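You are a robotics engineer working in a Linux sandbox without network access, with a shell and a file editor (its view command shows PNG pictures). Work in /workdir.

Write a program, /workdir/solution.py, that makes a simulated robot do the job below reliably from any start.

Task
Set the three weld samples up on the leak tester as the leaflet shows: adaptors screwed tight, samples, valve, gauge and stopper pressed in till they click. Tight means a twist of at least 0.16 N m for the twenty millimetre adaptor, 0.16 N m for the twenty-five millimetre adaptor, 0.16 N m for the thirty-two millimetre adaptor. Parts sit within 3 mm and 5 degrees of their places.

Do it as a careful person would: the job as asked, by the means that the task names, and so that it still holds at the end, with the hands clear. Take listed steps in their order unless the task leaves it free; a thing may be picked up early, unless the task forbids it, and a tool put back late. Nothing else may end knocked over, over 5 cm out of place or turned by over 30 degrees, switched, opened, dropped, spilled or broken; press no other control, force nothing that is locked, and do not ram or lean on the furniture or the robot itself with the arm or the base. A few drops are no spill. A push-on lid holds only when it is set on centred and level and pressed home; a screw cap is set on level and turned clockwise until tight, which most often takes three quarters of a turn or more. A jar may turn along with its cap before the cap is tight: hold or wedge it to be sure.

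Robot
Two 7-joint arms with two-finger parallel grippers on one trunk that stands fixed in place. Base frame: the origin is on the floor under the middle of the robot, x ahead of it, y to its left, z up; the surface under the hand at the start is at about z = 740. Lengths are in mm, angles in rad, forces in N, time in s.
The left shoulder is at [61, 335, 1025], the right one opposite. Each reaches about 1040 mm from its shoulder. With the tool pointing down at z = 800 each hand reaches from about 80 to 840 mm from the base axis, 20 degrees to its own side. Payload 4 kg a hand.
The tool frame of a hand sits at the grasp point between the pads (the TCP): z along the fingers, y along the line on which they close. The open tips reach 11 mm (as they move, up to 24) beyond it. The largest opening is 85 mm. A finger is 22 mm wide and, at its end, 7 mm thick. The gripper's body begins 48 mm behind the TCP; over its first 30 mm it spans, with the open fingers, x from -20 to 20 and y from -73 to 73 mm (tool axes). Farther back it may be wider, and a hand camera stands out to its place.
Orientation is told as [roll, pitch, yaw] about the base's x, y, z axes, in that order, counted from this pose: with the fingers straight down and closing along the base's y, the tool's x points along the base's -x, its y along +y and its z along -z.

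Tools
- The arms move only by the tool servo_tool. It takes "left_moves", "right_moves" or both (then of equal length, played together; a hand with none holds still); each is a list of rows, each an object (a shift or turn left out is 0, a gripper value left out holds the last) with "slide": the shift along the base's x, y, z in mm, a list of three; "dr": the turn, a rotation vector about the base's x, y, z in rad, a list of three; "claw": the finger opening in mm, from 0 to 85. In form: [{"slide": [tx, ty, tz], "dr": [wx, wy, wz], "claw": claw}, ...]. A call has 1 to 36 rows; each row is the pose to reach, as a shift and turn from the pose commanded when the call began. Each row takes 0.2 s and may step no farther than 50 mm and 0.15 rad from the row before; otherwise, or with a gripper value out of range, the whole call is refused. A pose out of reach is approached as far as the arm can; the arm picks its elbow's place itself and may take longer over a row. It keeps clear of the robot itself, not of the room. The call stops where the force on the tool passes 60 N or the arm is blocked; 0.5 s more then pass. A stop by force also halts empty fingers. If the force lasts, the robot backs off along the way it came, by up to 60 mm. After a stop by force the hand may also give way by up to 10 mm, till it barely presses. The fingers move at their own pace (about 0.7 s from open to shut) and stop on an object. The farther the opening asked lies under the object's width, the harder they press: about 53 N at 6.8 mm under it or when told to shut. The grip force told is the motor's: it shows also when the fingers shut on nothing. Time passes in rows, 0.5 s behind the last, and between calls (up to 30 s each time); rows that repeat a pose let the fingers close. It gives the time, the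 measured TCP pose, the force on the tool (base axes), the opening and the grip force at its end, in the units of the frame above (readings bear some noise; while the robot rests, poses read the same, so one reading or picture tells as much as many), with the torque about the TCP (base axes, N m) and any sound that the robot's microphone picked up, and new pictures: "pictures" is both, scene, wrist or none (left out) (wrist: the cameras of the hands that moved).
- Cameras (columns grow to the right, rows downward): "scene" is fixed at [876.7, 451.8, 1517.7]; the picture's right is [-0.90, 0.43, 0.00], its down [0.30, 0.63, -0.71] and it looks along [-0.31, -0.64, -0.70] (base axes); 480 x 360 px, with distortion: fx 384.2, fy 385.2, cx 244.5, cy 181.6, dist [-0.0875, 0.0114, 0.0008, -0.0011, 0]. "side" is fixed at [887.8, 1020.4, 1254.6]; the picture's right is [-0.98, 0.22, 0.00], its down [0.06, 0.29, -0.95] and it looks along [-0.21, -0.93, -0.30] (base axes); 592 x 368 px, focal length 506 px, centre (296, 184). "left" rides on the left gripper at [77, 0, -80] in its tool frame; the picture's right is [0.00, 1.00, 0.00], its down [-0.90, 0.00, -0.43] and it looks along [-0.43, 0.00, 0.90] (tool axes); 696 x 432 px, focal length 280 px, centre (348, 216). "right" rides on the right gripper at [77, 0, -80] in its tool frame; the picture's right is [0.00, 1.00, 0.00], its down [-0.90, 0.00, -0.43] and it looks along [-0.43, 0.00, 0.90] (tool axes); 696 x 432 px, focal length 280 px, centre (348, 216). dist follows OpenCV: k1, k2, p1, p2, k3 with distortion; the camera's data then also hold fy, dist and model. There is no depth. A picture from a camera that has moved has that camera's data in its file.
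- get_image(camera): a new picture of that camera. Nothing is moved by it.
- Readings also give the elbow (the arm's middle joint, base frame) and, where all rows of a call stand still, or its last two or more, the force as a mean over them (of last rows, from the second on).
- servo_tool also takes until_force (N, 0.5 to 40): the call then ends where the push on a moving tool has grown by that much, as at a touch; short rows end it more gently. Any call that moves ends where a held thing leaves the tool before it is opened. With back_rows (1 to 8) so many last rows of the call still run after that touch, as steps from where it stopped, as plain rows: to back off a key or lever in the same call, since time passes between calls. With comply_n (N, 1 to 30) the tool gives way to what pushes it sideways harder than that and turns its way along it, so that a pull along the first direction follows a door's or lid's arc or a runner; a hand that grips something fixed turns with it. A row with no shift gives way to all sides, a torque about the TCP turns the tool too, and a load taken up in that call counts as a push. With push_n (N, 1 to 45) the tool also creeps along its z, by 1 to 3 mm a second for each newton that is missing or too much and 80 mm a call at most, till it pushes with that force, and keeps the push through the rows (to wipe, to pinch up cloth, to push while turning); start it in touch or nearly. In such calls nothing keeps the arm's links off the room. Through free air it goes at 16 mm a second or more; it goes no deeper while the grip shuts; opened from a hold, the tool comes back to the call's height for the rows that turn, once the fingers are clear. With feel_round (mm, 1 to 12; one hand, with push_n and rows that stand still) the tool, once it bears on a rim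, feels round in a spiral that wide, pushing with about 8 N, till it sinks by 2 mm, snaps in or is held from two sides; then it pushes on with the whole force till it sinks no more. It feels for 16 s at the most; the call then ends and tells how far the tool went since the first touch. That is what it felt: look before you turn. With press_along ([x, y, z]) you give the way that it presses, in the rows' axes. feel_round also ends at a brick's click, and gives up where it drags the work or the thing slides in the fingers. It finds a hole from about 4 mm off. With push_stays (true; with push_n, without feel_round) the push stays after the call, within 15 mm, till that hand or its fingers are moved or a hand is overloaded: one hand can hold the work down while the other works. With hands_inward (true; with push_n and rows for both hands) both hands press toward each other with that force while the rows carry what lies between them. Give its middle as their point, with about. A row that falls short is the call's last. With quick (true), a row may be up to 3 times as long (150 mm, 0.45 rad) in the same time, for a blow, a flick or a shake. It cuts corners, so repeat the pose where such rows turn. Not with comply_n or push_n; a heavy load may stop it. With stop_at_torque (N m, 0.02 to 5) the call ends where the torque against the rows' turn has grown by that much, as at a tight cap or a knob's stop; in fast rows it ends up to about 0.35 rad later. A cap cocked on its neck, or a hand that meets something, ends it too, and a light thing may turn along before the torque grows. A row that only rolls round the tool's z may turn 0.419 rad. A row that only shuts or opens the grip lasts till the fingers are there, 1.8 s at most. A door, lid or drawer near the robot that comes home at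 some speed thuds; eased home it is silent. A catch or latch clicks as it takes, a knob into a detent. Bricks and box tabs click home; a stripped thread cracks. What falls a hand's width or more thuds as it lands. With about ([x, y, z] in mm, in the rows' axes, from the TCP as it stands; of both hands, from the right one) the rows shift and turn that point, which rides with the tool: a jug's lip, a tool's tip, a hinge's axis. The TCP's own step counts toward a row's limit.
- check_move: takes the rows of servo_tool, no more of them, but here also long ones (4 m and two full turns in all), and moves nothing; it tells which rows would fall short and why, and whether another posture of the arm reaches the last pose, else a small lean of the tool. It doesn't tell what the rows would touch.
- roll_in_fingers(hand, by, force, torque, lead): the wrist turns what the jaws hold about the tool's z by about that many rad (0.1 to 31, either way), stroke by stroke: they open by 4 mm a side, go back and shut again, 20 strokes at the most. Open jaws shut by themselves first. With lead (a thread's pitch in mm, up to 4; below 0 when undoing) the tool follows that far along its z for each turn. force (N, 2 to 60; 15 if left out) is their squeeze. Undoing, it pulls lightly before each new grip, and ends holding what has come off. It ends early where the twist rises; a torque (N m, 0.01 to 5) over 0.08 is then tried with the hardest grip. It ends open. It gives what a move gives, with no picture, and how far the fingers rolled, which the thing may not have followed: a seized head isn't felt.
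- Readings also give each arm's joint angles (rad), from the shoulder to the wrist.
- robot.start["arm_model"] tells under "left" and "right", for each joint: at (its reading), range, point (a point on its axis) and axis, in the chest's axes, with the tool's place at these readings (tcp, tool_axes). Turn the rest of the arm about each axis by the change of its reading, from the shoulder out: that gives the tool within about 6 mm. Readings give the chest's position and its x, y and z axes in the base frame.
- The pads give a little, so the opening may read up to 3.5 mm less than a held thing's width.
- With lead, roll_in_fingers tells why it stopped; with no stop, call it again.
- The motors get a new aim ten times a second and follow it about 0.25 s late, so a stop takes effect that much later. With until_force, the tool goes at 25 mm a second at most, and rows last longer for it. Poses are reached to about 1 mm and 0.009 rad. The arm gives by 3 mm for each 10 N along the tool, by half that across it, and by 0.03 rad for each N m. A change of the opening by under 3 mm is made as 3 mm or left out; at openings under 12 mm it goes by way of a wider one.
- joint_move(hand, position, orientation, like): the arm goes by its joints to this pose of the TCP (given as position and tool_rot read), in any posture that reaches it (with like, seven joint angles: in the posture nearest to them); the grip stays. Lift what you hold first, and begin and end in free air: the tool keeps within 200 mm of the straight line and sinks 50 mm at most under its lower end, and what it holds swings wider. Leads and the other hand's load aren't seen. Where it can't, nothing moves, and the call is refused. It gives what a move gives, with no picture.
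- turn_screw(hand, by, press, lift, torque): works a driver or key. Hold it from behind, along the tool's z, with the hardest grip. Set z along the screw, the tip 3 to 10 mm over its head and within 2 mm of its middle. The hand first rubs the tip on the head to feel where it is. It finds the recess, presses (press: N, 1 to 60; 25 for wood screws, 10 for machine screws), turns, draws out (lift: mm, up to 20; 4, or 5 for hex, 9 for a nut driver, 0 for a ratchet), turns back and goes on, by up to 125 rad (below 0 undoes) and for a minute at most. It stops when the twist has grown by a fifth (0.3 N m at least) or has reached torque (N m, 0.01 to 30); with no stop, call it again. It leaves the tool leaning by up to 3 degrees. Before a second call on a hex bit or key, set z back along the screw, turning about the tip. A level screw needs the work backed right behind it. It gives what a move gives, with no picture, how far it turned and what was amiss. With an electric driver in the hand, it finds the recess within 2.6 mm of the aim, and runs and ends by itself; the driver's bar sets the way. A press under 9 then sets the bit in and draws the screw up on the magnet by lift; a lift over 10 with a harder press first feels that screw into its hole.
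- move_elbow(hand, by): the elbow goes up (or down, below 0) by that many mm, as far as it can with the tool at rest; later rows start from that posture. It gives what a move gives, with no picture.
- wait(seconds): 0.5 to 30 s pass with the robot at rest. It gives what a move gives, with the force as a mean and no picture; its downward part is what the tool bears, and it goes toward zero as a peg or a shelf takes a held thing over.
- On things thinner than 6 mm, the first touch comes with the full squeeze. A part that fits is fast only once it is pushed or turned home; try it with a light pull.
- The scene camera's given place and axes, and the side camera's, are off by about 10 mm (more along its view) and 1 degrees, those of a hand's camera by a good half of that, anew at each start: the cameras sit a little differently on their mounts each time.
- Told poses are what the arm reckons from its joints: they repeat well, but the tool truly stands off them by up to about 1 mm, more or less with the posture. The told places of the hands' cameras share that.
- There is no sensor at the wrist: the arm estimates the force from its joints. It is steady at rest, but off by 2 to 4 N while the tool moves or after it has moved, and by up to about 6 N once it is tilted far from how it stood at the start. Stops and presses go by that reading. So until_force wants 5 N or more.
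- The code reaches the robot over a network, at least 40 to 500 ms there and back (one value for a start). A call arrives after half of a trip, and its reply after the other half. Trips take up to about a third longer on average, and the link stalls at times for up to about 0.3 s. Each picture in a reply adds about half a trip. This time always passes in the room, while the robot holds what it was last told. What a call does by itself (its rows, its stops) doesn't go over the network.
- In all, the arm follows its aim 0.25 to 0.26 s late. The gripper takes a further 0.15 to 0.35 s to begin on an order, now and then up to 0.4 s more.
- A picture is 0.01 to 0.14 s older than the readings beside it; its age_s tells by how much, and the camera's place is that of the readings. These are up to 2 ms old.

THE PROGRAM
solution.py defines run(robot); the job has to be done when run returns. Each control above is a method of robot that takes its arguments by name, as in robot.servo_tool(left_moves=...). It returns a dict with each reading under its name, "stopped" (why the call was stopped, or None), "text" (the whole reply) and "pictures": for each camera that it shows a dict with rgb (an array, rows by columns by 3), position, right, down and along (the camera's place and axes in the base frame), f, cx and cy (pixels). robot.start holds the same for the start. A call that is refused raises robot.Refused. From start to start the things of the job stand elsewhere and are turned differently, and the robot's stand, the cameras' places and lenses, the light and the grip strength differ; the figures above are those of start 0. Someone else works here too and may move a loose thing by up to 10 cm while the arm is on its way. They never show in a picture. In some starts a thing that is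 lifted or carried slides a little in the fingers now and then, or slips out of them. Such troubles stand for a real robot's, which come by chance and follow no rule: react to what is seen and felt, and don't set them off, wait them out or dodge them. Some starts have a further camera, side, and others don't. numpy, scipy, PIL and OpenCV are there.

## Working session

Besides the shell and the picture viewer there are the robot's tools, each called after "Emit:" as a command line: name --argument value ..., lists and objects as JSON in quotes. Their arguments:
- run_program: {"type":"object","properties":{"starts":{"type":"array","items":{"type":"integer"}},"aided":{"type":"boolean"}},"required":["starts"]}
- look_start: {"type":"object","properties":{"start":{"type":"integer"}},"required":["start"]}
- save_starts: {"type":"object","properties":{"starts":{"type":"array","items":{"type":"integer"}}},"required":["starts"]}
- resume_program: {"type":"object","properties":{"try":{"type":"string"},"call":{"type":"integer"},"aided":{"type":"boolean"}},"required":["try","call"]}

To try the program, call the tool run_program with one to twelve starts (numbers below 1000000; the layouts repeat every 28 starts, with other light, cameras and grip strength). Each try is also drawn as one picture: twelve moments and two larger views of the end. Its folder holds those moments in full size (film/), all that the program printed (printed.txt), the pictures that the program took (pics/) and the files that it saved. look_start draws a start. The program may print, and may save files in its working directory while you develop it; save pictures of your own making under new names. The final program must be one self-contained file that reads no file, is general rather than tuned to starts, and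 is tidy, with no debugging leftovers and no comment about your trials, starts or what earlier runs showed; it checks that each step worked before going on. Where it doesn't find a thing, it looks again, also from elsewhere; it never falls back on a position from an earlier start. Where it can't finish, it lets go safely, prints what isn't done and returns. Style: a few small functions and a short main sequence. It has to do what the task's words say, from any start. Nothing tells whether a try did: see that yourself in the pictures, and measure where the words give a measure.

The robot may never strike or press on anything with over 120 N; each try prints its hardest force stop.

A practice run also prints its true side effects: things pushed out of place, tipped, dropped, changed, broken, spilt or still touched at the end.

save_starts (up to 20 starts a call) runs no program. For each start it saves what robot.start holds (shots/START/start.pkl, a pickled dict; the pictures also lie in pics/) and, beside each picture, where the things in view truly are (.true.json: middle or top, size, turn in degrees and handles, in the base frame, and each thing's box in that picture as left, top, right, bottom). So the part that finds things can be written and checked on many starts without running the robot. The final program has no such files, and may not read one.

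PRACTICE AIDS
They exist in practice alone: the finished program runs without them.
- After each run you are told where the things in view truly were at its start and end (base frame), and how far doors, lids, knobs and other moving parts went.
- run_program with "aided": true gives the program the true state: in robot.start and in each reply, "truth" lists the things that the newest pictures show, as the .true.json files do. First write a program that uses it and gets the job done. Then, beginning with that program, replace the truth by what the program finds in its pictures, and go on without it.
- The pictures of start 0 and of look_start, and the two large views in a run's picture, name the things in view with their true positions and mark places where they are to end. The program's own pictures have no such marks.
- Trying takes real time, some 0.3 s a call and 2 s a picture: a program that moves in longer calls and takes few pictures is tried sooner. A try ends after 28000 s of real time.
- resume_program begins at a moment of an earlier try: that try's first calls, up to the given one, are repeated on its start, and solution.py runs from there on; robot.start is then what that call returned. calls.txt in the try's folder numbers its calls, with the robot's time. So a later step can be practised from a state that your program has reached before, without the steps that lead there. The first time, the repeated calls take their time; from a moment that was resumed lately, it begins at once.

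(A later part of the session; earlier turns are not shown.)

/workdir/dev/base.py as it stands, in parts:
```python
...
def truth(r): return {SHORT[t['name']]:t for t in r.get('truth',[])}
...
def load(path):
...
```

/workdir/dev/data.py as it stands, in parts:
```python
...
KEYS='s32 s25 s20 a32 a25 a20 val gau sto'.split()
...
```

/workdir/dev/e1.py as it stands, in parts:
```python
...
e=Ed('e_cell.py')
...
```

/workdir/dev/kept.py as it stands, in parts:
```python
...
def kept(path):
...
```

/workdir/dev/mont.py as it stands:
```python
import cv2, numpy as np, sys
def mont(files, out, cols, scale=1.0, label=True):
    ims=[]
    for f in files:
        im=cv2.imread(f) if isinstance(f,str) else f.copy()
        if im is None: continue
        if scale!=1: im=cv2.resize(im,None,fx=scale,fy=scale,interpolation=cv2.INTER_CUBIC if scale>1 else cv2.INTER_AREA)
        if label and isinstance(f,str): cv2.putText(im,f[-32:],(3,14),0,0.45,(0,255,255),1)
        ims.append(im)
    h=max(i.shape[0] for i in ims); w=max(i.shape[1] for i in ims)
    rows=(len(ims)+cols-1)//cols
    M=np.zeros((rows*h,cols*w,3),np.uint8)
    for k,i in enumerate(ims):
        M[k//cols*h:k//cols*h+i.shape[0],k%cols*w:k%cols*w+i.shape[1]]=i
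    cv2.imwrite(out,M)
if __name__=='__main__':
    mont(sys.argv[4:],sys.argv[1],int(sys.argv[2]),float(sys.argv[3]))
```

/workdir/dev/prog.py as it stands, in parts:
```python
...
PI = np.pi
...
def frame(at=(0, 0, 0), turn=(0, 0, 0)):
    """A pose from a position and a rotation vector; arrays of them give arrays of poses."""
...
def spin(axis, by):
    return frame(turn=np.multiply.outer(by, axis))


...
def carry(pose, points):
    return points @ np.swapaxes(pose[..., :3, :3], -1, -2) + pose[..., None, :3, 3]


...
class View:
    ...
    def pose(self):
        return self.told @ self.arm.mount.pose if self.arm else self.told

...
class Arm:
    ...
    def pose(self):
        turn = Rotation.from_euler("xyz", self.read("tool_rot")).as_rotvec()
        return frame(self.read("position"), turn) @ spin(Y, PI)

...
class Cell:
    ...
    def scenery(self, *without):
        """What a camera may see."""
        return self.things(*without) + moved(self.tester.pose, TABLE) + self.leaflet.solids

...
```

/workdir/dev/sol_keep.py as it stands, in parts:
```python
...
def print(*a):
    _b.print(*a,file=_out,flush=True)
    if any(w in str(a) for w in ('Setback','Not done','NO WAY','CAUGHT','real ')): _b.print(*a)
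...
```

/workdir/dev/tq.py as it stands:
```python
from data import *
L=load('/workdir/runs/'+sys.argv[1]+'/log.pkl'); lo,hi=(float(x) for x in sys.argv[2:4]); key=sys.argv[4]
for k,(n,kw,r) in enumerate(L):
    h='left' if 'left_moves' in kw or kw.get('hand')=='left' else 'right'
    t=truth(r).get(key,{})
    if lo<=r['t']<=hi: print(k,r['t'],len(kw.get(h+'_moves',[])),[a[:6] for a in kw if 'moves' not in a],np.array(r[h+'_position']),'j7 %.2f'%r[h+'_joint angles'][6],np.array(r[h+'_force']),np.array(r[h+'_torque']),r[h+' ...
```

```bash
cd /workdir/dev; python3 tq.py 022_start7 1170 1230 sto;  python3 tq.py 022_start7 1186 1190 s32; echo; python3 tq.py 022_start24 925 990 val; python3 tq.py 022_start24 942 947 s20; echo;  python3 tq.py 022_start7 1038 1048 val
```

```text
410 1170.6 1 ['pictur'] [419.1 -20.3 847.3] j7 -2.47 [-0.9 -0.6 -2.4] [ 0.11 -0.14  0.01] 38.0   [417. -17. 760.] -140.0 0
411 1172.1 1 [] [416.8 -21.1 827.2] j7 -2.47 [-0.5 -0.8  1.6] [0.14 0.03 0.01] 38.0   [417. -17. 760.] -140.0 0
412 1174.4 1 ['until_'] [416.7 -20.9 791.7] j7 -2.46 [-0.9  0.3  0. ] [-0.12 -0.13  0.03] 38.0   [417. -17. 760.] -140.0 0
413 1176.1 1 [] [416.8 -20.8 792. ] j7 -2.46 [-1.   0.2  0.5] [-0.08 -0.15  0.03] 32.0   [417. -17. 760.] -140.0 0
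414 1177.2 1 ['pictur'] [416.7 -20.8 792. ] j7 -2.46 [-0.9  0.2  0.6] [-0.11 -0.16  0.03] 32.0   [417. -17. 760.] -140.0 0
415 1181.1 12 [] [490.6 -36.8 990.1] j7 -1.77 [-2.1 -0.6 -1.7] [ 0.08 -0.34  0.03] 32.0   [492. -35. 958.] 178.0 3
416 1184.2 11 [] [601.5 -61.4 949.5] j7 -0.69 [-1.7 -0.2  0.5] [ 0.07 -0.09 -0.13] 32.0   [607. -61. 918.] 115.0 1
417 1185.3 1 ['pictur'] [600.9 -60.4 945.7] j7 -0.69 [-1.3  0.5 -0.6] [-0.06 -0.08 -0.02] 32.0   [605. -60. 914.] 115.0 1
418 1187.8 6 [] [600.3 -61.2 942.9] j7 -0.63 [-2.2  1.7 -1.2] [-0.23 -0.36 -0.06] 32.0   [602. -61. 911.] 115.0 6
419 1188.9 1 ['pictur'] [600.3 -61.1 943. ] j7 -0.63 [-2.3  1.7 -1.6] [-0.26 -0.3  -0.1 ] 32.0   [602. -61. 911.] 115.0 6
420 1191.2 1 ['until_'] [601.1 -61.  929.8] j7 -0.64 [-2.2 -0.1 -2.5] [ 0.17 -0.2  -0.12] 32.0 row 1   [602. -61. 898.] 115.0 8
421 1192.7 1 ['until_'] [600.6 -60.7 929.8] j7 -0.63 [-2.  -0.7 -1.6] [ 0.24 -0.23 -0.04] 32.0 row 1   [602. -61. 898.] 114.0 8
422 1202.1 1 ['push_n', 'press_', 'feel_r'] [607.7 -60.4 922.7] j7 -0.63 [-1.9  0.7 -2.1] [-0.06 -0.27  0.11] 32.0 row 1   [608. -60. 891.] 114.0 13
423 1204.6 8 ['push_n', 'press_'] [607.7 -60.3 922.6] j7 -0.64 [-6.   3.8 13.9] [ 0.12 -0.07  0.13] 32.0   [608. -60. 891.] 114.0 13
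424 1207.1 8 ['push_n', 'press_'] [607.7 -60.4 922.6] j7 -0.64 [-3.1  1.4  1.5] [ 0.   -0.28  0.14] 32.0   [608. -60. 891.] 114.0 13
425 1209.1 1 [] [607.7 -60.4 922.5] j7 -0.64 [-2.   0.5 -1.9] [-0.06 -0.21  0.13] 38.4   [608. -60. 891.] 114.0 13
426 1211.4 1 ['until_'] [607.5 -60.4 954.2] j7 -0.63 [-0.6  0.5  0.2] [-0.14 -0.05 -0.16] 38.4   [608. -60. 891.] 114.0 13
427 1214.8 12 [] [ 419.8   82.6 1076.8] j7 -0.64 [-1.   0.2 -1. ] [ 0.07 -0.17  0.01] 38.4   [608. -60. 891.] 114.0 13
428 1218.2 10 [] [610.  -62.3 987.6] j7 -0.49 [-2.  -0.3 -1.1] [ 0.16 -0.31 -0.07] 19.2   [608. -60. 891.] 114.0 13
429 1219.5 1 [] [610.  -62.2 967.4] j7 -0.50 [-2.6 -1.1 -1.4] [ 0.19 -0.35  0.09] 19.2   [608. -60. 891.] 114.0 13
430 1222.1 1 ['until_'] [610.  -63.1 938.2] j7 -0.51 [-1.9 -0.7  0.3] [ 0.13 -0.25  0.11] 19.2 row 1   [608. -61. 891.] 115.0 13
431 1223.2 1 ['until_'] [610.2 -62.4 938.3] j7 -0.50 [-3.6 -1.3  6.3] [ 0.01 -0.17  0.06] 19.6   [608. -60. 891.] 115.0 13
432 1225.7 8 ['push_n', 'press_'] [610.2 -62.4 938. ] j7 -0.50 [-9.9  3.4 30.1] [0.33 0.14 0.15] 20.0   [608. -60. 891.] 115.0 13
433 1227.6 1 [] [610.6 -62.  959.6] j7 -0.49 [-1.6  1.8 -0.7] [-0.19 -0.18 -0.12] 19.2   [608. -60. 891.] 115.0 13
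434 1228.7 1 [] [610.5 -60.7 951.7] j7 -0.50 [-1.1  1.4 -1. ] [-0.07 -0.18  0.03] 19.2   [608. -60. 891.] 115.0 13
418 1187.8 6 [] [600.3 -61.2 942.9] j7 -0.63 [-2.2  1.7 -1.2] [-0.23 -0.36 -0.06] 32.0   [605. -60. 833.] -166.0 0
419 1188.9 1 ['pictur'] [600.3 -61.1 943. ] j7 -0.63 [-2.3  1.7 -1.6] [-0.26 -0.3  -0.1 ] 32.0   [605. -60. 833.] -166.0 0

361 925.8 16 [] [544.  469.9 825.7] j7 1.81 [1.2 0.2 0.7] [0.04 0.08 0.17] 38.1   [535. 438. 755.] -15.0 89
362 926.6 1 ['pictur'] [544.  469.9 825.9] j7 1.80 [1.4 0.  0.8] [0.07 0.11 0.15] 38.1   [535. 438. 755.] -15.0 89
363 927.5 1 [] [544.2 469.2 806.2] j7 1.80 [ 0.9 -0.4  0.6] [0.05 0.02 0.07] 38.1   [535. 438. 755.] -15.0 89
364 929.5 1 ['until_'] [543.7 469.2 770.9] j7 1.81 [0.5 0.  2.2] [ 0.1  -0.05  0.2 ] 38.1   [535. 438. 755.] -15.0 89
365 931.5 1 [] [543.4 469.2 770.8] j7 1.81 [0.6 0.1 1.6] [ 0.05 -0.04  0.23] 29.6   [535. 438. 755.] -15.0 89
366 932.4 1 ['pictur'] [543.4 469.2 770.8] j7 1.81 [0.6 0.1 1.6] [ 0.06 -0.04  0.22] 29.6   [535. 438. 755.] -15.0 89
367 936.8 18 [] [511.1 474.8 990.7] j7 0.56 [ 0.3  0.2 -0.8] [ 0.19 -0.07  0.15] 29.6   [531. 450. 972.] 65.0 79
368 941.0 18 [] [467.  481.8 948.7] j7 -0.86 [ 0.5  0.5 -0.4] [ 0.2  -0.04  0.09] 29.6   [472. 466. 917.] -176.0 1
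369 941.8 1 ['pictur'] [466.7 481.9 948.4] j7 -0.86 [ 0.4  0.5 -1.3] [ 0.1  -0.08  0.14] 29.6   [471. 466. 917.] -176.0 1
370 943.8 6 [] [466.5 480.8 951.2] j7 -0.92 [ 0.8 -0.2 -0.7] [ 0.04 -0.07  0.38] 29.6   [470. 469. 917.] -176.0 8
371 944.6 1 ['pictur'] [466.3 481.  951.1] j7 -0.92 [ 0.7 -0.2 -1.3] [-0.07 -0.05  0.36] 29.6   [470. 469. 917.] -176.0 8
372 946.5 1 ['until_'] [465.9 480.1 934.5] j7 -0.89 [ 0.4 -0.7  1.1] [0.22 0.08 0.12] 29.2 row 1   [469. 469. 901.] -176.0 10
373 947.5 1 ['until_'] [466.2 481.  934.4] j7 -0.89 [ 0.7  0.6 -0.2] [-0.02 -0.07  0.16] 29.2 row 1   [469. 470. 901.] -176.0 12
374 964.7 1 ['push_n', 'press_', 'feel_r'] [460.2 478.4 931.3] j7 -0.84 [ 6.6 -2.4  9.1] [ 0.   -0.33  0.2 ] 29.6   [463. 469. 902.] -177.0 18
375 966.9 8 ['push_n', 'press_'] [460.1 478.6 931.3] j7 -0.84 [ 6.4 -2.6 14.4] [-0.02 -0.3   0.22] 29.6   [463. 469. 902.] -177.0 18
376 969.1 8 ['push_n', 'press_'] [457.  480.8 931.8] j7 -0.85 [ 0.9 -0.2  0.2] [ 0.06 -0.06  0.26] 29.6   [460. 472. 902.] -177.0 18
377 970.2 1 [] [456.9 480.9 931.8] j7 -0.85 [ 0.7  0.2 -0.3] [ 0.09 -0.05  0.27] 38.5  thud [583. 332. 755.] -20.0 89
378 972.2 1 ['until_'] [457.  480.5 967.2] j7 -0.89 [ 1.3 -0.3 -0.9] [ 0.09 -0.13  0.16] 38.5   [552. 345. 755.] 156.0 89
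379 975.2 12 [] [ 470.9  478.9 1076.7] j7 -1.01 [ 0.9  0.3 -0.5] [-0.07  0.08  0.06] 38.5   [552. 345. 755.] 156.0 89
380 979.7 17 [] [ 470.6  472.3 1035.6] j7 0.71 [ 0.8 -1.4  1.1] [0.17 0.1  0.06] 19.6   [552. 345. 755.] 156.0 89
381 983.5 16 [] [470.9 465.7 997.7] j7 2.17 [0.  0.5 0.1] [-0.06 -0.05 -0.01] 19.6   [552. 345. 755.] 156.0 89
382 984.2 1 [] [470.4 464.6 977.3] j7 2.14 [ 1.4 -0.3  0.5] [0.05 0.17 0.07] 19.6   [552. 345. 755.] 156.0 89
383 986.2 1 ['until_'] [470.8 465.3 942.7] j7 2.10 [ 0.  -0.2 -0.4] [0.04 0.04 0.2 ] 19.6   [552. 345. 755.] 156.0 89
384 988.4 8 ['push_n', 'press_'] [470.3 465.7 896.5] j7 2.05 [-0.6 -0.8  4.1] [0.25 0.1  0.19] 19.6   [552. 345. 755.] 156.0 89
385 989.4 1 [] [470.6 465.  940.3] j7 2.10 [-1.4 -0.6  0.2] [ 0.01 -0.28  0.14] 19.6   [552. 345. 755.] 156.0 89
370 943.8 6 [] [466.5 480.8 951.2] j7 -0.92 [ 0.8 -0.2 -0.7] [ 0.04 -0.07  0.38] 29.6   [470. 465. 830.] 51.0 0
371 944.6 1 ['pictur'] [466.3 481.  951.1] j7 -0.92 [ 0.7 -0.2 -1.3] [-0.07 -0.05  0.36] 29.6   [470. 465. 830.] 51.0 0
372 946.5 1 ['until_'] [465.9 480.1 934.5] j7 -0.89 [ 0.4 -0.7  1.1] [0.22 0.08 0.12] 29.2 row 1   [470. 465. 830.] 51.0 0

360 1038.0 1 [] [ 599.  -170.   808.7] j7 -0.01 [1.2 0.3 0.9] [ 0.    0.05 -0.02] 38.0   [ 575. -167.  755.] 174.0 89
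361 1040.3 1 ['until_'] [ 598.7 -170.   773.3] j7 0.01 [-1.7  0.2 -0.1] [ 0.04 -0.4  -0.01] 38.0   [ 575. -167.  755.] 174.0 89
362 1042.0 1 [] [ 598.7 -170.1  773.5] j7 0.01 [-1.9  0.1 -0.1] [ 0.03 -0.43  0.  ] 30.0   [ 575. -167.  755.] 161.0 89
363 1043.1 1 ['pictur'] [ 598.7 -170.1  773.5] j7 0.01 [-1.8  0.  -0.1] [ 0.04 -0.4   0.  ] 30.0   [ 575. -167.  755.] 161.0 89
364 1045.1 13 [] [ 599.1 -170.7  913.6] j7 -0.09 [ 1.  -0.7  1.2] [0.13 0.06 0.05] 22.0 row 4   [ 602. -169.  755.] -105.0 89
365 1046.6 1 [] [ 599.1 -170.7  913.8] j7 -0.09 [0.7 0.  0.1] [0.02 0.02 0.02] 38.0   [ 602. -169.  755.] -105.0 89
```

```bash
cd /workdir/dev; cat kept.py; cat base.py | head -40; ls ../runs | grep -E "^0(1[5-9]|2)" | tr '\n' ' '; grep -l hand t2*.py t3*.py
```

```text
from data import *
def kept(path):
    K=[]
    with open(path+'/kept.pkl','rb') as f:
        while True:
            try: K.append(pickle.load(f))
            except EOFError: break
    cell,views,T,L=open_cell(path,K[0][5]); byt={L[v.k][2]['t']:v for v in views}
    for tag,t,side,i,pose,tp,lp,pp,mount in K:
        cell.tester.pose,cell.leaflet.pose=tp,lp
        for p,q in zip(cell.parts,pp): p.pose=q
        v=byt[t]; v.arm.mount.pose=mount; part=cell.parts[i]; part.pose=pose
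        tr=v.truth.get(KEYS[i]); v.centre=np.array(tr['centre']) if tr else None; v.t=t; v.path=path
        yield tag,cell,v,part,KEYS[i]
import numpy as np, cv2, pickle
from scipy.spatial.transform import Rotation as Rot
R0=np.diag([-1.,1,-1])
def unit(v): v=np.asarray(v,float); return v/np.linalg.norm(v)
class B:
    def __init__(s,robot): s.r=robot; s.last=robot.start; s.n=0
    def pose(s,h):
        return np.array(s.last[h+'_position']), Rot.from_euler('xyz',s.last[h+'_tool_rot']).as_matrix()@R0
    def go(s,h,p,R=None,claw=None,step=45,**kw):
        p0,Ra=s.pose(h)
        if R is None: R=Ra
        d=np.asarray(p,float)-p0; w=Rot.from_matrix(R@Ra.T).as_rotvec()
        n=int(max(1,np.ceil(np.linalg.norm(d)/step),np.ceil(np.linalg.norm(w)/0.14)))
        rows=[dict(slide=(d*k/n).tolist(),dr=(w*k/n).tolist()) for k in range(1,n+1)]
        if claw is not None:
            for r in rows: r['claw']=claw
        s.last=s.r.servo_tool(**{h+'_moves':rows},**kw)
        if s.last['stopped']: print('STOP',s.last['stopped'])
        return s.last
    def cam_at(s,h,eye,target,down):
        a=unit(np.array(target,float)-eye); d=np.array(down,float); d=unit(d-a*(d@a)); r=np.cross(d,a)
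        C=np.array([[0,1,0],[-0.9024,0,-0.4309],[-0.4309,0,0.9024]]).T
        R=np.array([r,d,a]).T@C.T
        R=Rot.from_matrix(R).as_matrix()
        return np.array(eye)-R@[77,0,-80],R
class Log:
    """dev proxy: records every call"""
    def __init__(s,robot):
        s._r=robot; s.start=robot.start; s.Refused=robot.Refused; s._f=open('log.pkl','wb'); s._n=0
        s._put('start',{},robot.start)
    def _put(s,name,kw,r):
        r=dict(r)
        if 'pictures' in r:
            r['pictures']={k:{**{a:b for a,b in c.items() if a!='rgb'},'png':cv2.imencode('.png',np.asarray(c['rgb'])[...,::-1])[1]} for k,c in r['pictures'].items()}
        pickle.dump((name,kw,r),s._f); s._f.flush()
    def __getattr__(s,name):
        f=getattr(s._r,name)
        def call(**kw):
            r=f(**kw); s._put(name,kw,r); return r
        return call
015_start18 016_start12 016_start18 016_start25 016_start8 017_start17 017_start19 017_start24 017_start27 018_start10 018_start13 018_start16 018_start25 018_start6 018_start8 019_start0 019_start1 019_start10 019_start13 019_start16 019_start25 019_start3 019_start6 020_start1 020_start11 020_start17 020_start19 020_start2 020_start24 020_start4 020_start5 021_start17 022_start1 022_start11 022_start12 022_start14 022_start15 022_start24 022_start4 022_start5 022_start7 022_start9 023_start11 024_start1 t20.py
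t24.py
t25.py
t28.py
t30.py
t31.py
t33.py
t37.py
```

```bash
cd /workdir/dev; cat > t42.py <<'EOF'
# true slides in the fingers: truth centre in the tool frame, from the grip to the later pictures
from data import *
rows=[]
for path in sorted(glob.glob('/workdir/runs/0*')):
    if not os.path.exists(path+'/kept.pkl') or int(path.split('/')[-1][:3])>22: continue
    K=[]
    with open(path+'/kept.pkl','rb') as f:
        while True:
            try: K.append(pickle.load(f))
            except EOFError: break
    L=load(path+'/log.pkl'); byt={r['t']:(k,r) for k,(n,kw,r) in enumerate(L)}
    first=None
    for tag,t,side,i,pose,*_ in K:
        if tag!='hand': continue
        k,r=byt[t]; tr=truth(r).get(KEYS[i])
        if not tr: continue
        tool=frame(r[side+'_position'],Rotation.from_euler('xyz',r[side+'_tool_rot']).as_rotvec())@spin(Y,PI)
        c=carry(inv(tool),np.array([tr['centre']],float))[0]
        isfirst=any('claw' in x for x in L[k-1][1].get(side+'_moves',[{}])) and len(L[k-1][1].get(side+'_moves',[]))==1
        if isfirst: first=(i,c,t); n=0; continue
        if first and first[0]==i:
            n+=1
            if n==1:
                exp=np.degrees(np.arccos(np.clip(pose[2,2],-1,1)))
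                rows.append((path.split('/')[-1],t,KEYS[i],c-first[1],tr['tilt']-exp,first[1]))
pickle.dump(rows,open('slides.pkl','wb'))
print(len(rows))
for r in rows:
    if norm(r[3])>2.2 or abs(r[4])>2.5: print(r[0],r[1],r[2],r[3].round(1),'dtilt %.0f'%r[4],r[5].round(0))
EOF
python3 t42.py
```

```text
261
019_start0 373.6 a32 [0.3 2.7 0.3] dtilt -1 [-9. -2. 19.]
019_start0 543.6 s25 [-0.1  1.8  2.4] dtilt -6 [-32.  -1.   6.]
019_start0 575.8 gau [-1.9 -0.1 -0.3] dtilt 3 [13.  0. 14.]
019_start0 606.1 s25 [-0.7 -0.   2.2] dtilt -1 [-18.  -0.  33.]
019_start0 736.0 s20 [-1.2 -2.2 -0.3] dtilt 1 [-29.   1.  31.]
019_start0 828.4 gau [-1.4 -1.7  1.4] dtilt -2 [-11.   2.  27.]
019_start0 896.1 val [ 1.3 -3.6 -1.4] dtilt 0 [-22.   2.  25.]
019_start0 930.9 sto [ 1.7 -0.7 -0.6] dtilt -6 [-4.  0. 33.]
019_start1 1202.2 sto [ 0.6  0.4 -0. ] dtilt -3 [-1. -1. 30.]
019_start10 834.4 s32 [-0.5 -1.4 -0.9] dtilt -3 [-31.   1.   5.]
019_start10 1123.0 gau [ 2.6 -0.7  1.3] dtilt 3 [10.  0. 27.]
019_start10 1335.4 val [-1.2  0.3  1.6] dtilt 3 [22. -1. 24.]
019_start10 1376.5 sto [-0.8 -0.3  0.2] dtilt -6 [-3. -0. 33.]
019_start13 295.8 a20 [-1.4 -0.2  2.6] dtilt 2 [ 0. -1. 14.]
019_start13 454.3 gau [-0.3 -0.2  0.5] dtilt 3 [25. -0. 24.]
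019_start13 487.3 s25 [1.5 0.4 0.4] dtilt -4 [-35.  -1.  28.]
019_start13 840.0 sto [-0.3 -0.4 -0.1] dtilt -3 [-0. -0. 30.]
019_start16 158.7 a25 [-0.4 -0.6 -0.1] dtilt -3 [-1.  0. 14.]
019_start16 768.3 gau [0.5 0.6 6.1] dtilt 0 [-1. -0. 26.]
019_start16 849.9 sto [ 0.3 -0.1  1.5] dtilt -3 [-1.  0. 29.]
019_start25 200.8 a32 [ 2.2 -0.6  4.9] dtilt -1 [ 1.  0. 19.]
019_start25 969.7 val [-0.2 -0.3  2.6] dtilt 2 [-24.   0.  19.]
019_start25 1072.7 sto [-0.6  0.2 -0.3] dtilt -5 [-5. -0. 34.]
019_start25 1157.2 gau [ 1.3 -0.4  1.1] dtilt 3 [-13.  -0.  29.]
019_start3 785.0 gau [ 1.1  0.6 -0. ] dtilt 5 [16. -0. 28.]
019_start3 1165.0 sto [-0.6  0.3 -0.1] dtilt -3 [ 0. -1. 30.]
019_start6 547.6 s20 [ 0.2 -1.4  2.2] dtilt 4 [-13.   1.  26.]
019_start6 806.2 sto [-1.7 -0.4 -0.4] dtilt -6 [ 0. -0. 29.]
020_start17 677.4 val [ 0.6  0.5 -0.1] dtilt 4 [-22.  -0.  30.]
020_start17 888.3 s32 [-0.   0.2  0.5] dtilt -3 [-20.  -0.  23.]
020_start17 1432.9 sto [-0.3  0.7 -0.4] dtilt -3 [ 4. -0. 30.]
020_start19 84.0 a25 [-0.2  0.  -0.3] dtilt -3 [ 1. -0. 14.]
020_start19 633.3 val [-0.2 -0.7  0.1] dtilt 4 [10.  1. 21.]
020_start19 804.9 s32 [-0.6  0.8  0.5] dtilt -3 [-26.  -0.  24.]
020_start19 1272.6 sto [-0.2 -0.6  0.1] dtilt -4 [-0.  1. 30.]
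020_start2 811.1 s32 [ 0.1 -0.4 -0.3] dtilt -3 [26.  1. 25.]
020_start2 1183.3 s20 [-0.3 -0.1  1.1] dtilt -3 [-33.  -0.  14.]
020_start2 1623.5 sto [-0.   0.5 -1. ] dtilt 3 [ 1. -1. 31.]
020_start24 483.0 s20 [0.  0.9 0.4] dtilt -4 [-20.  -1.  28.]
020_start24 511.7 gau [-1.   2.5 -0. ] dtilt 0 [17. -1. 14.]
020_start5 822.1 s25 [0.5 0.2 0.6] dtilt -5 [-33.  -0.  27.]
022_start1 1297.8 sto [-0.3 -1.  -0.6] dtilt -4 [ 1.  1. 30.]
022_start11 368.2 a25 [-1.9  0.6  2.5] dtilt 2 [-3. -0. 17.]
022_start11 929.3 s32 [-0.4 -0.2 -0.2] dtilt 6 [-5. -0.  8.]
022_start11 1107.3 s25 [-0.7  1.   2.4] dtilt 2 [20. -0. 42.]
022_start11 1175.1 s32 [-2.3 -0.7  1.5] dtilt 6 [14. -0. 31.]
022_start12 696.4 s20 [-0.1  0.   0.3] dtilt -3 [-30.  -0.  14.]
022_start12 1159.7 sto [-1.2 -1.6  0.7] dtilt -6 [-3.  0. 34.]
022_start14 641.0 s25 [ 2.  -0.4  1. ] dtilt 1 [-20.  -1.  41.]
022_start14 1152.1 sto [-0.3  0.7  3.8] dtilt -2 [-5. -1. 33.]
022_start15 706.7 s20 [0.  0.3 0.4] dtilt -3 [-29.  -1.  15.]
022_start15 972.2 sto [ 0.   0.1 -0.3] dtilt -3 [-2. -0. 34.]
022_start24 766.3 s20 [-0.7  2.   0.6] dtilt -1 [10. -1. 39.]
022_start24 1124.2 sto [-1.3 -1.1 -0.4] dtilt -3 [ 1.  0. 30.]
022_start4 623.4 gau [ 0.7 -1.1  0.5] dtilt -3 [17. -0. 12.]
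022_start4 1015.1 gau [ 0.1 -0.4  1.6] dtilt 4 [-11.   1.  20.]
022_start4 1089.3 val [-0.8 -0.9  2.7] dtilt 1 [20. -0. 30.]
022_start5 980.9 s25 [-0.2  1.3  0.9] dtilt -3 [-29.  -0.  14.]
022_start5 1134.1 s20 [0.2 0.6 0.5] dtilt -3 [-31.   0.  15.]
022_start5 1231.4 gau [ 0.  -0.3 -1.2] dtilt -5 [11.  0. 27.]
022_start5 1378.6 sto [-0.1  0.  -0.1] dtilt -4 [ 6.  0. 32.]
022_start7 966.5 gau [ 1.3 -0.  -0.6] dtilt -4 [12.  0. 19.]
022_start7 1185.3 sto [ 0.4 -1.4 -0.2] dtilt -3 [-1.  1. 32.]
```

```bash
cd /workdir/dev; cat > t43.py <<'EOF'
from data import *
BASE=dict(s32='a32',s25='a25',s20='a20',val='s20',gau='s25',sto='s32')
n_all=0; tilts=[]
for path in sorted(glob.glob('/workdir/runs/0*')):
    if not os.path.exists(path+'/kept.pkl') or not 19<int(path.split('/')[-1][:3])<=22: continue
    K=[]
    with open(path+'/kept.pkl','rb') as f:
        while True:
            try: K.append(pickle.load(f))
            except EOFError: break
    L=load(path+'/log.pkl'); byt={r['t']:(k,r) for k,(n,kw,r) in enumerate(L)}
    groups=[]
    for tag,t,side,i,pose,tp,*_ in K:
        if tag!='hand': continue
        k,r=byt[t]; tr=truth(r).get(KEYS[i])
        tool=frame(r[side+'_position'],Rotation.from_euler('xyz',r[side+'_tool_rot']).as_rotvec())@spin(Y,PI)
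        isfirst=any('claw' in x for x in L[k-1][1].get(side+'_moves',[{}])) and len(L[k-1][1].get(side+'_moves',[]))==1
        if isfirst: groups.append((KEYS[i],t,[]))
        if not tr: continue
        c=np.array(tr['centre'],float)
        uv=carry(inv(tp),c[None])[0]
        groups[-1][2].append((carry(inv(tool),c[None])[0],tr['tilt'],uv))
    for key,t,g in groups:
        if len(g)<2 or abs(g[1][2][0])>15: continue
        n_all+=1; tilts.append(g[1][1])
        d=g[1][0]-g[0][0]
        f=lambda e:'tilt %d off %.1f'%(e[1],np.hypot(e[2][0],(e[2][1]+45)%90-45))
        if len(g)>2 or norm(d)>2.5 or g[1][1]>2: print(path.split('/')[-1],t,key,'slide',d.round(1),' -> '.join(f(e) for e in g[1:]))
print(n_all,np.bincount(tilts))
EOF
python3 t43.py
```

```text
020_start1 695.2 s32 slide [ 0.5  0.4 -0.4] tilt 0 off 1.0 -> tilt 3 off 0.5
020_start17 1311.6 val slide [-0.2 -0.2  0.6] tilt 2 off 0.9 -> tilt 3 off 2.3
020_start17 1425.1 sto slide [-0.3  0.7 -0.4] tilt 0 off 3.3 -> tilt 6 off 2.8
020_start19 660.9 s25 slide [ 0.2 -0.5  1. ] tilt 1 off 1.8 -> tilt 1 off 3.5
020_start19 797.5 s32 slide [-0.6  0.8  0.5] tilt 1 off 1.1 -> tilt 1 off 1.1
020_start19 1165.1 val slide [-1.2  0.6  0.2] tilt 1 off 1.1 -> tilt 4 off 3.3
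020_start2 690.8 s25 slide [0.6 0.7 0.9] tilt 0 off 1.1 -> tilt 4 off 1.2
020_start2 1171.5 s20 slide [-0.3 -0.1  1.1] tilt 1 off 0.0 -> tilt 1 off 1.0
020_start2 1310.8 gau slide [ 0.   0.1 -0.7] tilt 0 off 0.9 -> tilt 0 off 2.1
020_start2 1618.3 sto slide [-0.   0.5 -1. ] tilt 9 off 1.6
020_start24 713.9 s32 slide [-0.7  1.1  1.5] tilt 3 off 2.6 -> tilt 1 off 1.3
020_start24 756.3 s20 slide [-0.7  1.2  0.5] tilt 0 off 1.2 -> tilt 2 off 2.2
020_start4 279.3 a20 slide [-0.7 -0.1  1.8] tilt 1 off 1.7 -> tilt 0 off 1.7
020_start4 1199.1 s20 slide [0.6 0.3 0.9] tilt 2 off 1.0 -> tilt 2 off 1.9
022_start1 686.2 s32 slide [ 0.8  0.2 -0.1] tilt 0 off 0.5 -> tilt 3 off 2.0
022_start1 754.9 s20 slide [-0.1  0.3  0.1] tilt 1 off 0.5 -> tilt 1 off 2.2
022_start11 142.6 a32 slide [-0.9 -0.4  0.2] tilt 3 off 0.3 -> tilt 0 off 1.1
022_start11 1100.1 s25 slide [-0.7  1.   2.4] tilt 3 off 2.9 -> tilt 2 off 1.0
022_start11 1167.6 s32 slide [-2.3 -0.7  1.5] tilt 6 off 2.6 -> tilt 4 off 4.7
022_start11 1226.9 s20 slide [-0.4  0.   0.2] tilt 3 off 0.3 -> tilt 1 off 1.0
022_start11 1329.7 gau slide [-1.4 -1.   0.6] tilt 3 off 1.6
022_start11 1806.4 sto slide [-0.3 -0.5  0. ] tilt 1 off 0.6 -> tilt 3 off 2.8
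022_start12 505.8 s25 slide [1.8 0.7 0.6] tilt 1 off 2.0 -> tilt 2 off 1.4
022_start12 792.0 val slide [ 0.9 -0.3 -0.1] tilt 0 off 0.7 -> tilt 1 off 1.7
022_start14 1001.5 gau slide [0.3 0.8 1.3] tilt 4 off 3.0
022_start14 1140.7 sto slide [-0.3  0.7  3.8] tilt 3 off 1.3 -> tilt 2 off 1.2
022_start24 651.3 s25 slide [0.8 0.3 0.1] tilt 1 off 1.1 -> tilt 2 off 1.1
022_start24 705.9 s32 slide [-0.1 -2.  -0.7] tilt 1 off 0.4 -> tilt 1 off 1.8
022_start24 759.7 s20 slide [-0.7  2.   0.6] tilt 0 off 0.8 -> tilt 2 off 0.8
022_start24 932.4 val slide [-1.4 -0.4  0.3] tilt 1 off 0.7 -> tilt 8 off 2.7
022_start24 1054.8 val slide [-0.8  0.2  0.8] tilt 1 off 1.6 -> tilt 0 off 0.6
022_start4 784.8 s25 slide [0.6 1.  0.6] tilt 1 off 1.7 -> tilt 4 off 2.3
022_start4 1008.1 gau slide [ 0.1 -0.4  1.6] tilt 4 off 3.0 -> tilt 1 off 3.2
022_start4 1080.3 val slide [-0.8 -0.9  2.7] tilt 4 off 2.0 -> tilt 1 off 2.5
022_start4 1144.5 sto slide [-0.2 -0.5  0.1] tilt 1 off 1.2 -> tilt 3 off 2.0
022_start5 1293.7 val slide [ 0.1 -0.7  0.4] tilt 1 off 0.5 -> tilt 5 off 1.9
022_start7 755.8 s32 slide [ 0.7 -1.1 -0.1] tilt 1 off 0.7 -> tilt 1 off 1.9
022_start7 1105.2 val slide [-0.1 -0.2 -0.2] tilt 1 off 1.8 -> tilt 2 off 2.0
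022_start7 1177.2 sto slide [ 0.4 -1.4 -0.2] tilt 1 off 0.6 -> tilt 6 off 3.5
022_start9 574.2 s32 slide [-0.   0.  -0.9] tilt 1 off 1.0 -> tilt 2 off 1.2
141 [64 59  7  6  3  0  1  0  0  1]
```

```bash
cd /workdir/runs; for d in 019_* 020_* 022_*; do f=$d/dev.txt; [ -f $f ] || f=$d/printed.txt; grep -B7 -A2 "^  feel" $f | grep -E "in hand|feel|fit_part|descend" | cut -c1-100 | sed "s/^/$d /"; done | head -150
```

```text
019_start1 890 fit_part 25 mm sample left 34 1.0 [26. 60.]
019_start1   descend 910.8 [ 0.27 -0.17 -0.53] F [-0.6 -0.8  1.2] T 0.21 gap 42.4 0.0  
019_start1   in hand 0.42 0.52 [-3.13  0.01  2.64] 1.8
019_start1   in hand 0.52 0.55 [ 1.06 -0.36 -0.68] -0.7
019_start1   descend 924.6 [-0.26  0.28 14.96] F [-1.9  0.7 -0.1] T -0.16 gap 33.5 35.6 (left hand): the force 
019_start1   descend 925.8 [-0.06  0.28 15.26] F [-0.9 -0.3 -1.3] T -0.05 gap 33.5 35.2 (left hand): the force 
019_start1   feel 928.6 [-0.66 -0.82  0.86] F [-0.8  1.4  2.3] T -0.26 gap 33.5 35.5 (left hand): it sank and b
019_start1   descend 956.6 [ 0.37 -0.37 -0.58] F [-0.6 -0.4 -0.8] T 0.02 gap 49.2 0.1  
019_start1   in hand 0.27 0.34 [-0.94  0.32  1.71] 1.0
019_start1   in hand 0.06 0.35 [-1.56  0.53  0.27] -1.7
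019_start1   in hand 0.36 0.36 [-0.51  0.    0.45] 0.1
019_start1   descend 972.5 [-0.13  0.34 15.95] F [ 2.   0.3 -0.4] T 0.33 gap 41.2 39.9 (right hand): the force 
019_start1   descend 973.6 [-0.43  0.04 15.75] F [2.  1.  0.1] T 0.21 gap 41.2 40.3 (right hand): the force on 
019_start1   feel 976.6 [-0.63 -0.86  1.05] F [ 2.8 -0.8  2.3] T 0.43 gap 41.2 40.7 (right hand): it sank and b
019_start1 992 fit_part 20 mm sample right 29 1.1 [25. 60.]
019_start1   descend 1001.1 [0.36 0.33 0.15] F [-0.9 -0.2 -0.6] T -0.05 gap 36.9 0.1  
019_start1   in hand 0.37 0.49 [-1.09  0.97  1.63] 0.8
019_start1   in hand 0.45 0.59 [ 0.33 -1.03  0.26] -1.8
019_start1   descend 1012.6 [ 0.14  0.16 14.72] F [-1.2 -2.2 -0.7] T 0.31 gap 28.8 40.9 (right hand): the force
019_start1   descend 1013.7 [ 0.14  0.36 14.82] F [ 0.  -1.8 -1. ] T 0.19 gap 28.8 41.2 (right hand): the force
019_start1   feel 1016.8 [-0.96  0.96  0.22] F [-0.6 -3.  -0.1] T 0.26 gap 28.8 41.1 (right hand): it sank and 
019_start10 1096 fit_part gauge right 50 3.5 [36. 60.]
019_start10   descend 1111.5 [-0.33 -0.17 -0.03] F [-0.3 -1.3  2.7] T -0.12 gap 58.1 0.1  
019_start10   in hand 0.18 0.22 [0.37 0.11 1.37] -2.5
019_start10   in hand 0.09 0.15 [ 1.64 -0.81 -0.54] 2.3
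019_start10   descend 1125.0 [-0.01 -0.54 12.85] F [ 0.3 -2.5  0.3] T -0.1 gap 49.7 39.4 (right hand): the force
019_start10   descend 1126.2 [-0.21 -0.64 12.75] F [-1.5 -1.5 -0.2] T -0.18 gap 49.7 39.5 (right hand): the forc
019_start10   feel 1143.5 [-0.01 -7.14 11.45] F [-0.7  0.4  8. ] T -0.16 gap 49.1 37.6  
019_start10   descend 1153.3 [-0.6  0.2 32.5] F [-0.9 -0.3 -1.3] T -0.1 gap 49.1 37.3 (right hand): the force on
019_start10   descend 1154.5 [-0.4 -0.1 31.6] F [ 0.5  0.1 -2.2] T -0.03 gap 49.1 36.9 (right hand): the force o
019_start13   descend 665.9 [ 0.03  0.3  -0.03] F [ 1.3 -1.5  0.8] T 0.31 gap 58.4 0.0  
019_start13   in hand 0.2 0.27 [-3.19  0.28  1.25] 1.0
019_start13   in hand 0.09 0.23 [ 0.88  0.27 -0.37] -3.3
019_start13   in hand 0.25 0.26 [0.06 0.18 0.33] 0.0
019_start13   descend 682.9 [ 0.26 -0.13 13.22] F [ 2.1 -2.   1.3] T 0.0 gap 49.9 43.4 (left hand): the force on
019_start13   descend 684.1 [ 0.16  0.07 13.12] F [ 2.8 -2.   1.3] T -0.09 gap 49.9 43.9 (left hand): the force 
019_start13   feel 692.8 [-0.74  1.47  2.62] F [ 2.3 -1.1  2.1] T -0.09 gap 49.9 43.5 (left hand): it sank and b
019_start13 701 fit_part gauge left 20 0.3 [0. 0.]
019_start16   descend 524.8 [ 0.73  0.45 -0.13] F [1.1 1.6 1.1] T 0.03 gap 43.2 0.0  
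019_start16   in hand 0.29 0.4 [-0.15  0.18  2.97] 1.8
019_start16   in hand 0.27 0.38 [ 0.95  0.66 -0.02] 1.0
019_start16   in hand 0.38 0.39 [ 0.11 -0.28 -0.16] -0.3
019_start16   descend 539.5 [-1.07  0.08 18.07] F [-1.9  0.   1.7] T -0.27 gap 34.5 42.1 (left hand): the force 
019_start16   descend 540.6 [-0.27 -0.32 17.87] F [-1.9  0.6  0.3] T -0.31 gap 34.5 42.3 (left hand): the force 
019_start16   feel 544.1 [-0.57 -2.32  1.87] F [-2.8  0.9  2.8] T -0.49 gap 34.5 42.1 (left hand): it sank and b
019_start16   descend 614.5 [-0.31  0.04 -0.42] F [ 0.2  1.6 -0.1] T -0.05 gap 37.2 0.1  
019_start16   in hand 0.35 0.41 [-0.74 -0.19  4.14] -5.9
019_start16   in hand 0.06 0.31 [-6.25  0.11  0.05] 1.3
019_start16   in hand 0.3 0.33 [-0.87 -0.02 -0.24] 3.3
019_start16   descend 632.1 [-0.27  0.03 14.95] F [0.2 1.4 0.4] T -0.02 gap 28.9 41.1 (left hand): the force on 
019_start16   descend 633.1 [-0.07  0.23 14.95] F [-1.1  1.   2. ] T 0.13 gap 28.9 41.9 (left hand): the force o
019_start16   feel 641.4 [-2.17  4.93  3.05] F [-0.4  0.8  0.9] T 0.03 gap 28.9 41.5 (left hand): it sank and be
019_start16 703 fit_part gauge left 50 3.6 [36. 60.]
019_start16   descend 722.7 [-0.09  0.18 -0.16] F [1.2 0.9 1.7] T -0.08 gap 58.4 0.1  
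019_start16   in hand 0.2 0.24 [ 1.66 -0.04  0.05] -2.8
019_start16   in hand 0.12 0.13 [ 0.77 -1.03  0.8 ] -2.2
019_start16   descend 736.4 [-0.14 -0.42 10.72] F [1. 0. 1.] T 0.11 gap 50.1 41.2 (left hand): the force on the 
019_start16   descend 737.5 [-0.04 -0.32 10.72] F [0.1 0.7 1. ] T 0.16 gap 50.1 41.7 (left hand): the force on t
019_start16   feel 744.5 [1.96 2.48 1.52] F [0.7 1.8 2.1] T -0.01 gap 50.1 41.6 (left hand): it sank and bears a
019_start16 754 fit_part gauge left 20 0.3 [0. 0.]
019_start25 554 fit_part 25 mm sample left 34 2.2 [18. 75.]
019_start25   descend 565.1 [ 0.59 -0.69 -1.11] F [-2.4  0.5  0.9] T 0.04 gap 42.5 0.0  
019_start25   in hand 0.46 0.52 [-0.18 -0.43  1.02] 1.9
019_start25   in hand 0.48 0.51 [0.81 0.66 0.49] 0.3
019_start25   descend 575.9 [ 0.52 -0.29 16.83] F [-3.3  0.5  0. ] T 0.31 gap 33.5 45.4 (left hand): the force o
019_start25   descend 577.3 [ 0.62 -0.19 14.83] F [-2.4  2.8 -1.3] T 0.19 gap 33.5 45.6 (left hand): the force o
019_start25   feel 595.6 [-0.88 -3.49  1.63] F [0.8 3.8 4.7] T 0.31 gap 33.5 45.5  
019_start25   descend 665.7 [-0.22  0.93 -0.6 ] F [-1.4  0.8 -0.9] T 0.07 gap 37.5 0.1  
019_start25   in hand 0.44 0.57 [-0.68  0.79 -0.09] 1.3
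019_start25   in hand 0.16 0.46 [-4.17 -0.45  1.45] -2.5
019_start25   in hand 0.45 0.46 [-0.35 -0.14  0.66] 0.1
019_start25   descend 682.2 [-0.43 -0.26 15.62] F [-3.8  2.2 -0.7] T 0.29 gap 28.8 51.3 (left hand): the force o
019_start25   descend 683.5 [-0.53  0.04 15.52] F [-3.1  0.5 -1.6] T 0.14 gap 28.8 50.6 (left hand): the force o
019_start25   feel 690.3 [-1.23  0.94 -0.58] F [-4.1  1.2  1.1] T 0.43 gap 28.8 50.3 (left hand): it sank and be
019_start25 747 fit_part gauge left 50 4.1 [ 6. 90.]
019_start25   descend 764.8 [-0.65 -0.38 -0.46] F [ 0.6  0.1 -1. ] T 0.01 gap 58.5 0.0  
019_start25   in hand 0.36 0.37 [ 0.14 -0.18  0.53] -2.8
019_start25   in hand 0.12 0.14 [-0.48 -0.26  2.44] -4.8
019_start25   descend 779.9 [0.83 0.36 9.99] F [-3.7  2.1  0. ] T 0.25 gap 50.0 45.9 (left hand): the force on t
019_start25   descend 781.3 [0.53 0.46 9.89] F [-4.1  2.3 -0.4] T 0.33 gap 50.0 45.6 (left hand): the force on t
019_start25   feel 790.9 [ 2.83  4.76 -0.01] F [-4.   0.5 -0.4] T 0.26 gap 50.0 45.3 (left hand): it sank and be
019_start25 801 fit_part gauge left 50 0.9 [0. 0.]
019_start25   descend 1062.2 [0.46 0.42 0.33] F [ 0.8  3.1 -1.3] T 0.13 gap 37.5 0.1  
019_start25   in hand 0.22 0.37 [2.58 0.67 0.61] -5.6
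019_start25   in hand 0.26 0.41 [-1.06 -0.38 -1.43] 4.6
019_start25   in hand 0.34 0.33 [ 1.45 -0.14  0.43] -3.7
019_start25   descend 1078.4 [-0.41  0.36 12.51] F [1.2 1.9 0.3] T 0.02 gap 31.5 49.0 (right hand): the force on
019_start25   descend 1079.8 [-0.51  0.46 12.41] F [1.7 1.9 1.2] T 0.0 gap 31.5 48.9 (right hand): the force on 
019_start25   feel 1083.6 [1.39 0.96 3.11] F [1.6 1.2 0.7] T -0.12 gap 31.5 49.2 (right hand): it sank and bears
019_start3   descend 807.8 [-0.11  0.05  0.14] F [ 0.8 -0.7  1.5] T 0.19 gap 42.7 0.0  
019_start3   in hand 0.3 0.4 [-1.93  0.21  2.88] -0.7
019_start3   in hand 0.21 0.41 [-0.61  0.24  0.2 ] -3.8
019_start3   in hand 0.36 0.39 [-0.41  0.12  0.26] -0.1
019_start3   descend 821.4 [-0.25  0.1  16.86] F [-0.3  1.1  4.6] T 0.33 gap 33.9 44.7 (left hand): the force o
019_start3   descend 822.6 [-0.35  0.6  16.76] F [-0.8  1.   4.1] T 0.33 gap 33.9 44.5 (left hand): the force o
019_start3   feel 832.4 [-0.95  1.5   1.46] F [ 0.6 -0.6  5. ] T -0.03 gap 33.9 44.6 (left hand): it sank and b
019_start3   descend 861.2 [-0.01 -0.42  0.71] F [-1.   0.1  2.2] T 0.27 gap 48.6 0.0  
019_start3   in hand 0.14 0.59 [-0.15 -0.25  2.18] -0.2
019_start3   in hand 0.06 0.59 [-1.75 -0.04 -0.71] -1.3
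019_start3   in hand 0.65 0.64 [0.12 0.03 0.01] 0.1
019_start3   descend 875.6 [ 0.4  -0.54 18.35] F [-0.3  0.2  3.9] T -0.03 gap 40.2 36.0 (left hand): the force 
019_start3   descend 877.0 [-0.2  -0.84 17.75] F [-0.3  0.6  2.7] T -0.11 gap 40.2 36.3 (left hand): the force 
019_start3   feel 881.7 [-1.5  -1.54  2.05] F [ 0.1 -1.5  3.7] T 0.25 gap 40.2 36.2 (left hand): it sank and be
019_start3   descend 910.2 [ 0.39 -0.16 -0.12] F [-0.3  1.6  2.4] T -0.05 gap 37.1 0.0  
019_start3   in hand 0.37 0.49 [-1.29  0.68  1.03] 1.2
019_start3   in hand 0.12 0.44 [-1.46 -0.61  0.86] -2.7
019_start3   in hand 0.43 0.43 [-0.03  0.03  0.07] -0.2
019_start3   descend 924.3 [ 0.42  0.8  14.46] F [-0.9  0.   4.1] T 0.16 gap 28.7 44.9 (left hand): the force o
019_start3   descend 925.6 [ 0.52  0.9  14.36] F [-1.7  0.5  4.7] T 0.29 gap 28.7 44.6 (left hand): the force o
019_start3   feel 930.7 [ 0.22  1.9  -0.24] F [-0.1 -0.7  5.8] T 0.11 gap 28.7 45.1 (left hand): it sank and be
019_start6   descend 682.0 [ 1.13 -0.04  0.34] F [ 0.2  2.  -1.5] T -0.01 gap 58.5 0.0  
019_start6   in hand 0.29 0.33 [-3.9  -0.11  3.16] -0.3
019_start6   in hand 0.07 0.22 [ 0.59 -0.02 -0.83] -1.9
019_start6   in hand 0.22 0.24 [ 1.2  -0.23 -0.14] -1.5
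019_start6   descend 698.1 [ 0.26  0.05 10.59] F [ 0.5  2.2 -2.4] T 0.14 gap 50.1 59.5 (left hand): the force o
019_start6   descend 699.3 [ 0.26 -0.35 10.59] F [-0.1  3.7  0.7] T 0.26 gap 50.1 59.6 (left hand): the force o
019_start6   feel 701.9 [0.26 0.55 2.39] F [-0.7  2.4  2.5] T 0.25 gap 50.1 59.1 (left hand): it sank and bears
019_start6 710 fit_part gauge left 20 0.3 [0. 0.]
019_start6   descend 794.2 [ 0.39  0.42 -1.04] F [ 1.8 -0.3 -0.2] T 0.05 gap 39.5 0.0  
019_start6   in hand 0.16 0.19 [ 0.82 -0.17  1.23] -6.6
019_start6   in hand 0.18 0.31 [ 1.83 -0.44 -3.08] 3.4
019_start6   in hand 0.3 0.31 [ 0.21  0.45 -0.  ] -0.0
019_start6   descend 811.3 [ 0.08  1.14 12.32] F [ 0.3  0.9 -1.1] T -0.07 gap 31.6 59.3 (left hand): the force 
019_start6   descend 812.5 [-0.12 -0.16 12.82] F [-0.1  1.7 -1. ] T -0.09 gap 31.6 59.8 (left hand): the force 
019_start6   feel 818.4 [1.08 3.64 3.32] F [0.  2.2 1.3] T -0.03 gap 31.6 59.8 (left hand): it sank and bears a
020_start1 565 fit_part 25 mm sample left 34 1.0 [26. 60.]
020_start1   descend 587.6 [ 0.16  0.4  -0.04] F [-2.9 -1.3  2.2] T 0.32 gap 41.6 0.1  
020_start1   in hand 0.43 0.52 [-1.93  0.12  2.36] 1.6
020_start1   in hand 0.46 0.49 [ 0.79 -0.78  0.09] -0.4
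020_start1   descend 600.0 [-0.43 -0.53 16.55] F [-2.  -0.1  0.7] T 0.07 gap 33.5 35.6 (left hand): the force o
020_start1   descend 601.1 [-0.33 -0.43 15.85] F [-1.6 -0.9  2.6] T 0.03 gap 33.5 35.2 (left hand): the force o
020_start1   feel 604.0 [ 0.17 -0.03  2.05] F [-1.6 -0.7  2.9] T 0.28 gap 33.5 35.2 (left hand): it sank and be
020_start1 783 fit_part 20 mm sample right 29 1.1 [25. 60.]
020_start1   descend 800.1 [-0.19 -0.99 -0.34] F [0.3 0.6 0.1] T -0.06 gap 37.2 0.0  
020_start1   in hand 0.4 0.4 [-0.19 -0.18  0.63] -0.1
020_start1   in hand 0.3 0.38 [-1.1   0.62  1.97] -0.3
020_start1   descend 814.0 [ 0.39  0.58 16.54] F [-2.5 -1.9 -0.9] T 0.49 gap 29.1 45.4 (right hand): the force 
020_start1   descend 815.1 [ 0.29  0.58 16.44] F [-0.9 -1.2 -0.2] T 0.24 gap 29.1 45.7 (right hand): the force 
020_start1   feel 819.5 [-1.01 -0.52  1.34] F [ 0.3 -2.7  0.6] T 0.3 gap 29.1 45.6 (right hand): it sank and be
020_start17 1050 fit_part 20 mm sample left 29 1.4 [15. 75.]
020_start17   descend 1070.6 [ 0.14 -0.78 -1.17] F [-0.8 -0.7 -0.5] T 0.06 gap 36.8 0.0  
020_start17   in hand 0.46 0.5 [-0.05 -0.01 -2.02] -0.1
020_start17   in hand 0.45 0.53 [ 1.94 -0.94 -1.34] -2.0
020_start17   descend 1084.2 [ 0.72 -0.18 17.15] F [ 0.2 -0.9 -0.4] T -0.21 gap 29.2 36.3 (left hand): the force
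020_start17   descend 1085.4 [ 1.12 -0.08 15.15] F [ 0.7 -1.3 -0.2] T -0.22 gap 29.2 36.9 (left hand): the force
020_start17   feel 1104.1 [1.92 1.02 1.25] F [ 1.6 -1.2  6.1] T -0.19 gap 29.2 36.3  
020_start17   descend 1423.0 [-0.54 -0.47  0.32] F [ 0.1 -1.5  0.2] T 0.07 gap 38.0 0.0  
020_start17   in hand 0.13 0.18 [-1.21  0.33  5.75] -3.3
020_start17   in hand 0.12 0.36 [ 3.65 -0.38 -4.81] 5.3
020_start17   in hand 0.4 0.4 [ 0.28  0.15 -0.35] -0.1
```

```bash
cd /workdir/dev; cat > t44.py <<'EOF'
# cache pairs of in-hand pictures
from kept import *
import copy
out=[]
for path in sorted(glob.glob('/workdir/runs/0*')):
    if not os.path.exists(path+'/kept.pkl') or not 19<=int(path.split('/')[-1][:3])<=22: continue
    L=load(path+'/log.pkl'); first=None
    for tag,cell,v,part,key in kept(path):
        if tag!='hand': continue
        side=v.arm.side; rows=L[v.k-1][1].get(side+'_moves',[{}]); isfirst=len(rows)==1 and 'claw' in rows[0]
        w=copy.copy(v); w.told=v.pose; w.arm=None
        rec=dict(view=w,others=cell.scenery(part),tool=v.tool,expected=part.pose,centre=v.centre,tilt=v.truth.get(key,{}).get('tilt'),tp=cell.tester.pose)
        if isfirst: first=rec
        elif first is not None:
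            if first['centre'] is not None and rec['centre'] is not None: out.append((path.split('/')[-1],v.t,key,first,rec))
            first=None
print(len(out))
for k in range(4): pickle.dump(out[k::4],open(f'/tmp/pairs{k}.pkl','wb'))
EOF
time python3 t44.py; ls -la /tmp/pairs*; nproc; free -g
```

```text
2
               total        used        free      shared  buff/cache   available
Mem:               3           0           3           0           0           3
Swap:              0           0           0bash:  9393 Killed                     python3 t44.py

real	8m56.508s
user	1m31.122s
sys	2m39.506s
ls: cannot access '/tmp/pairs*': No such file or directory
```

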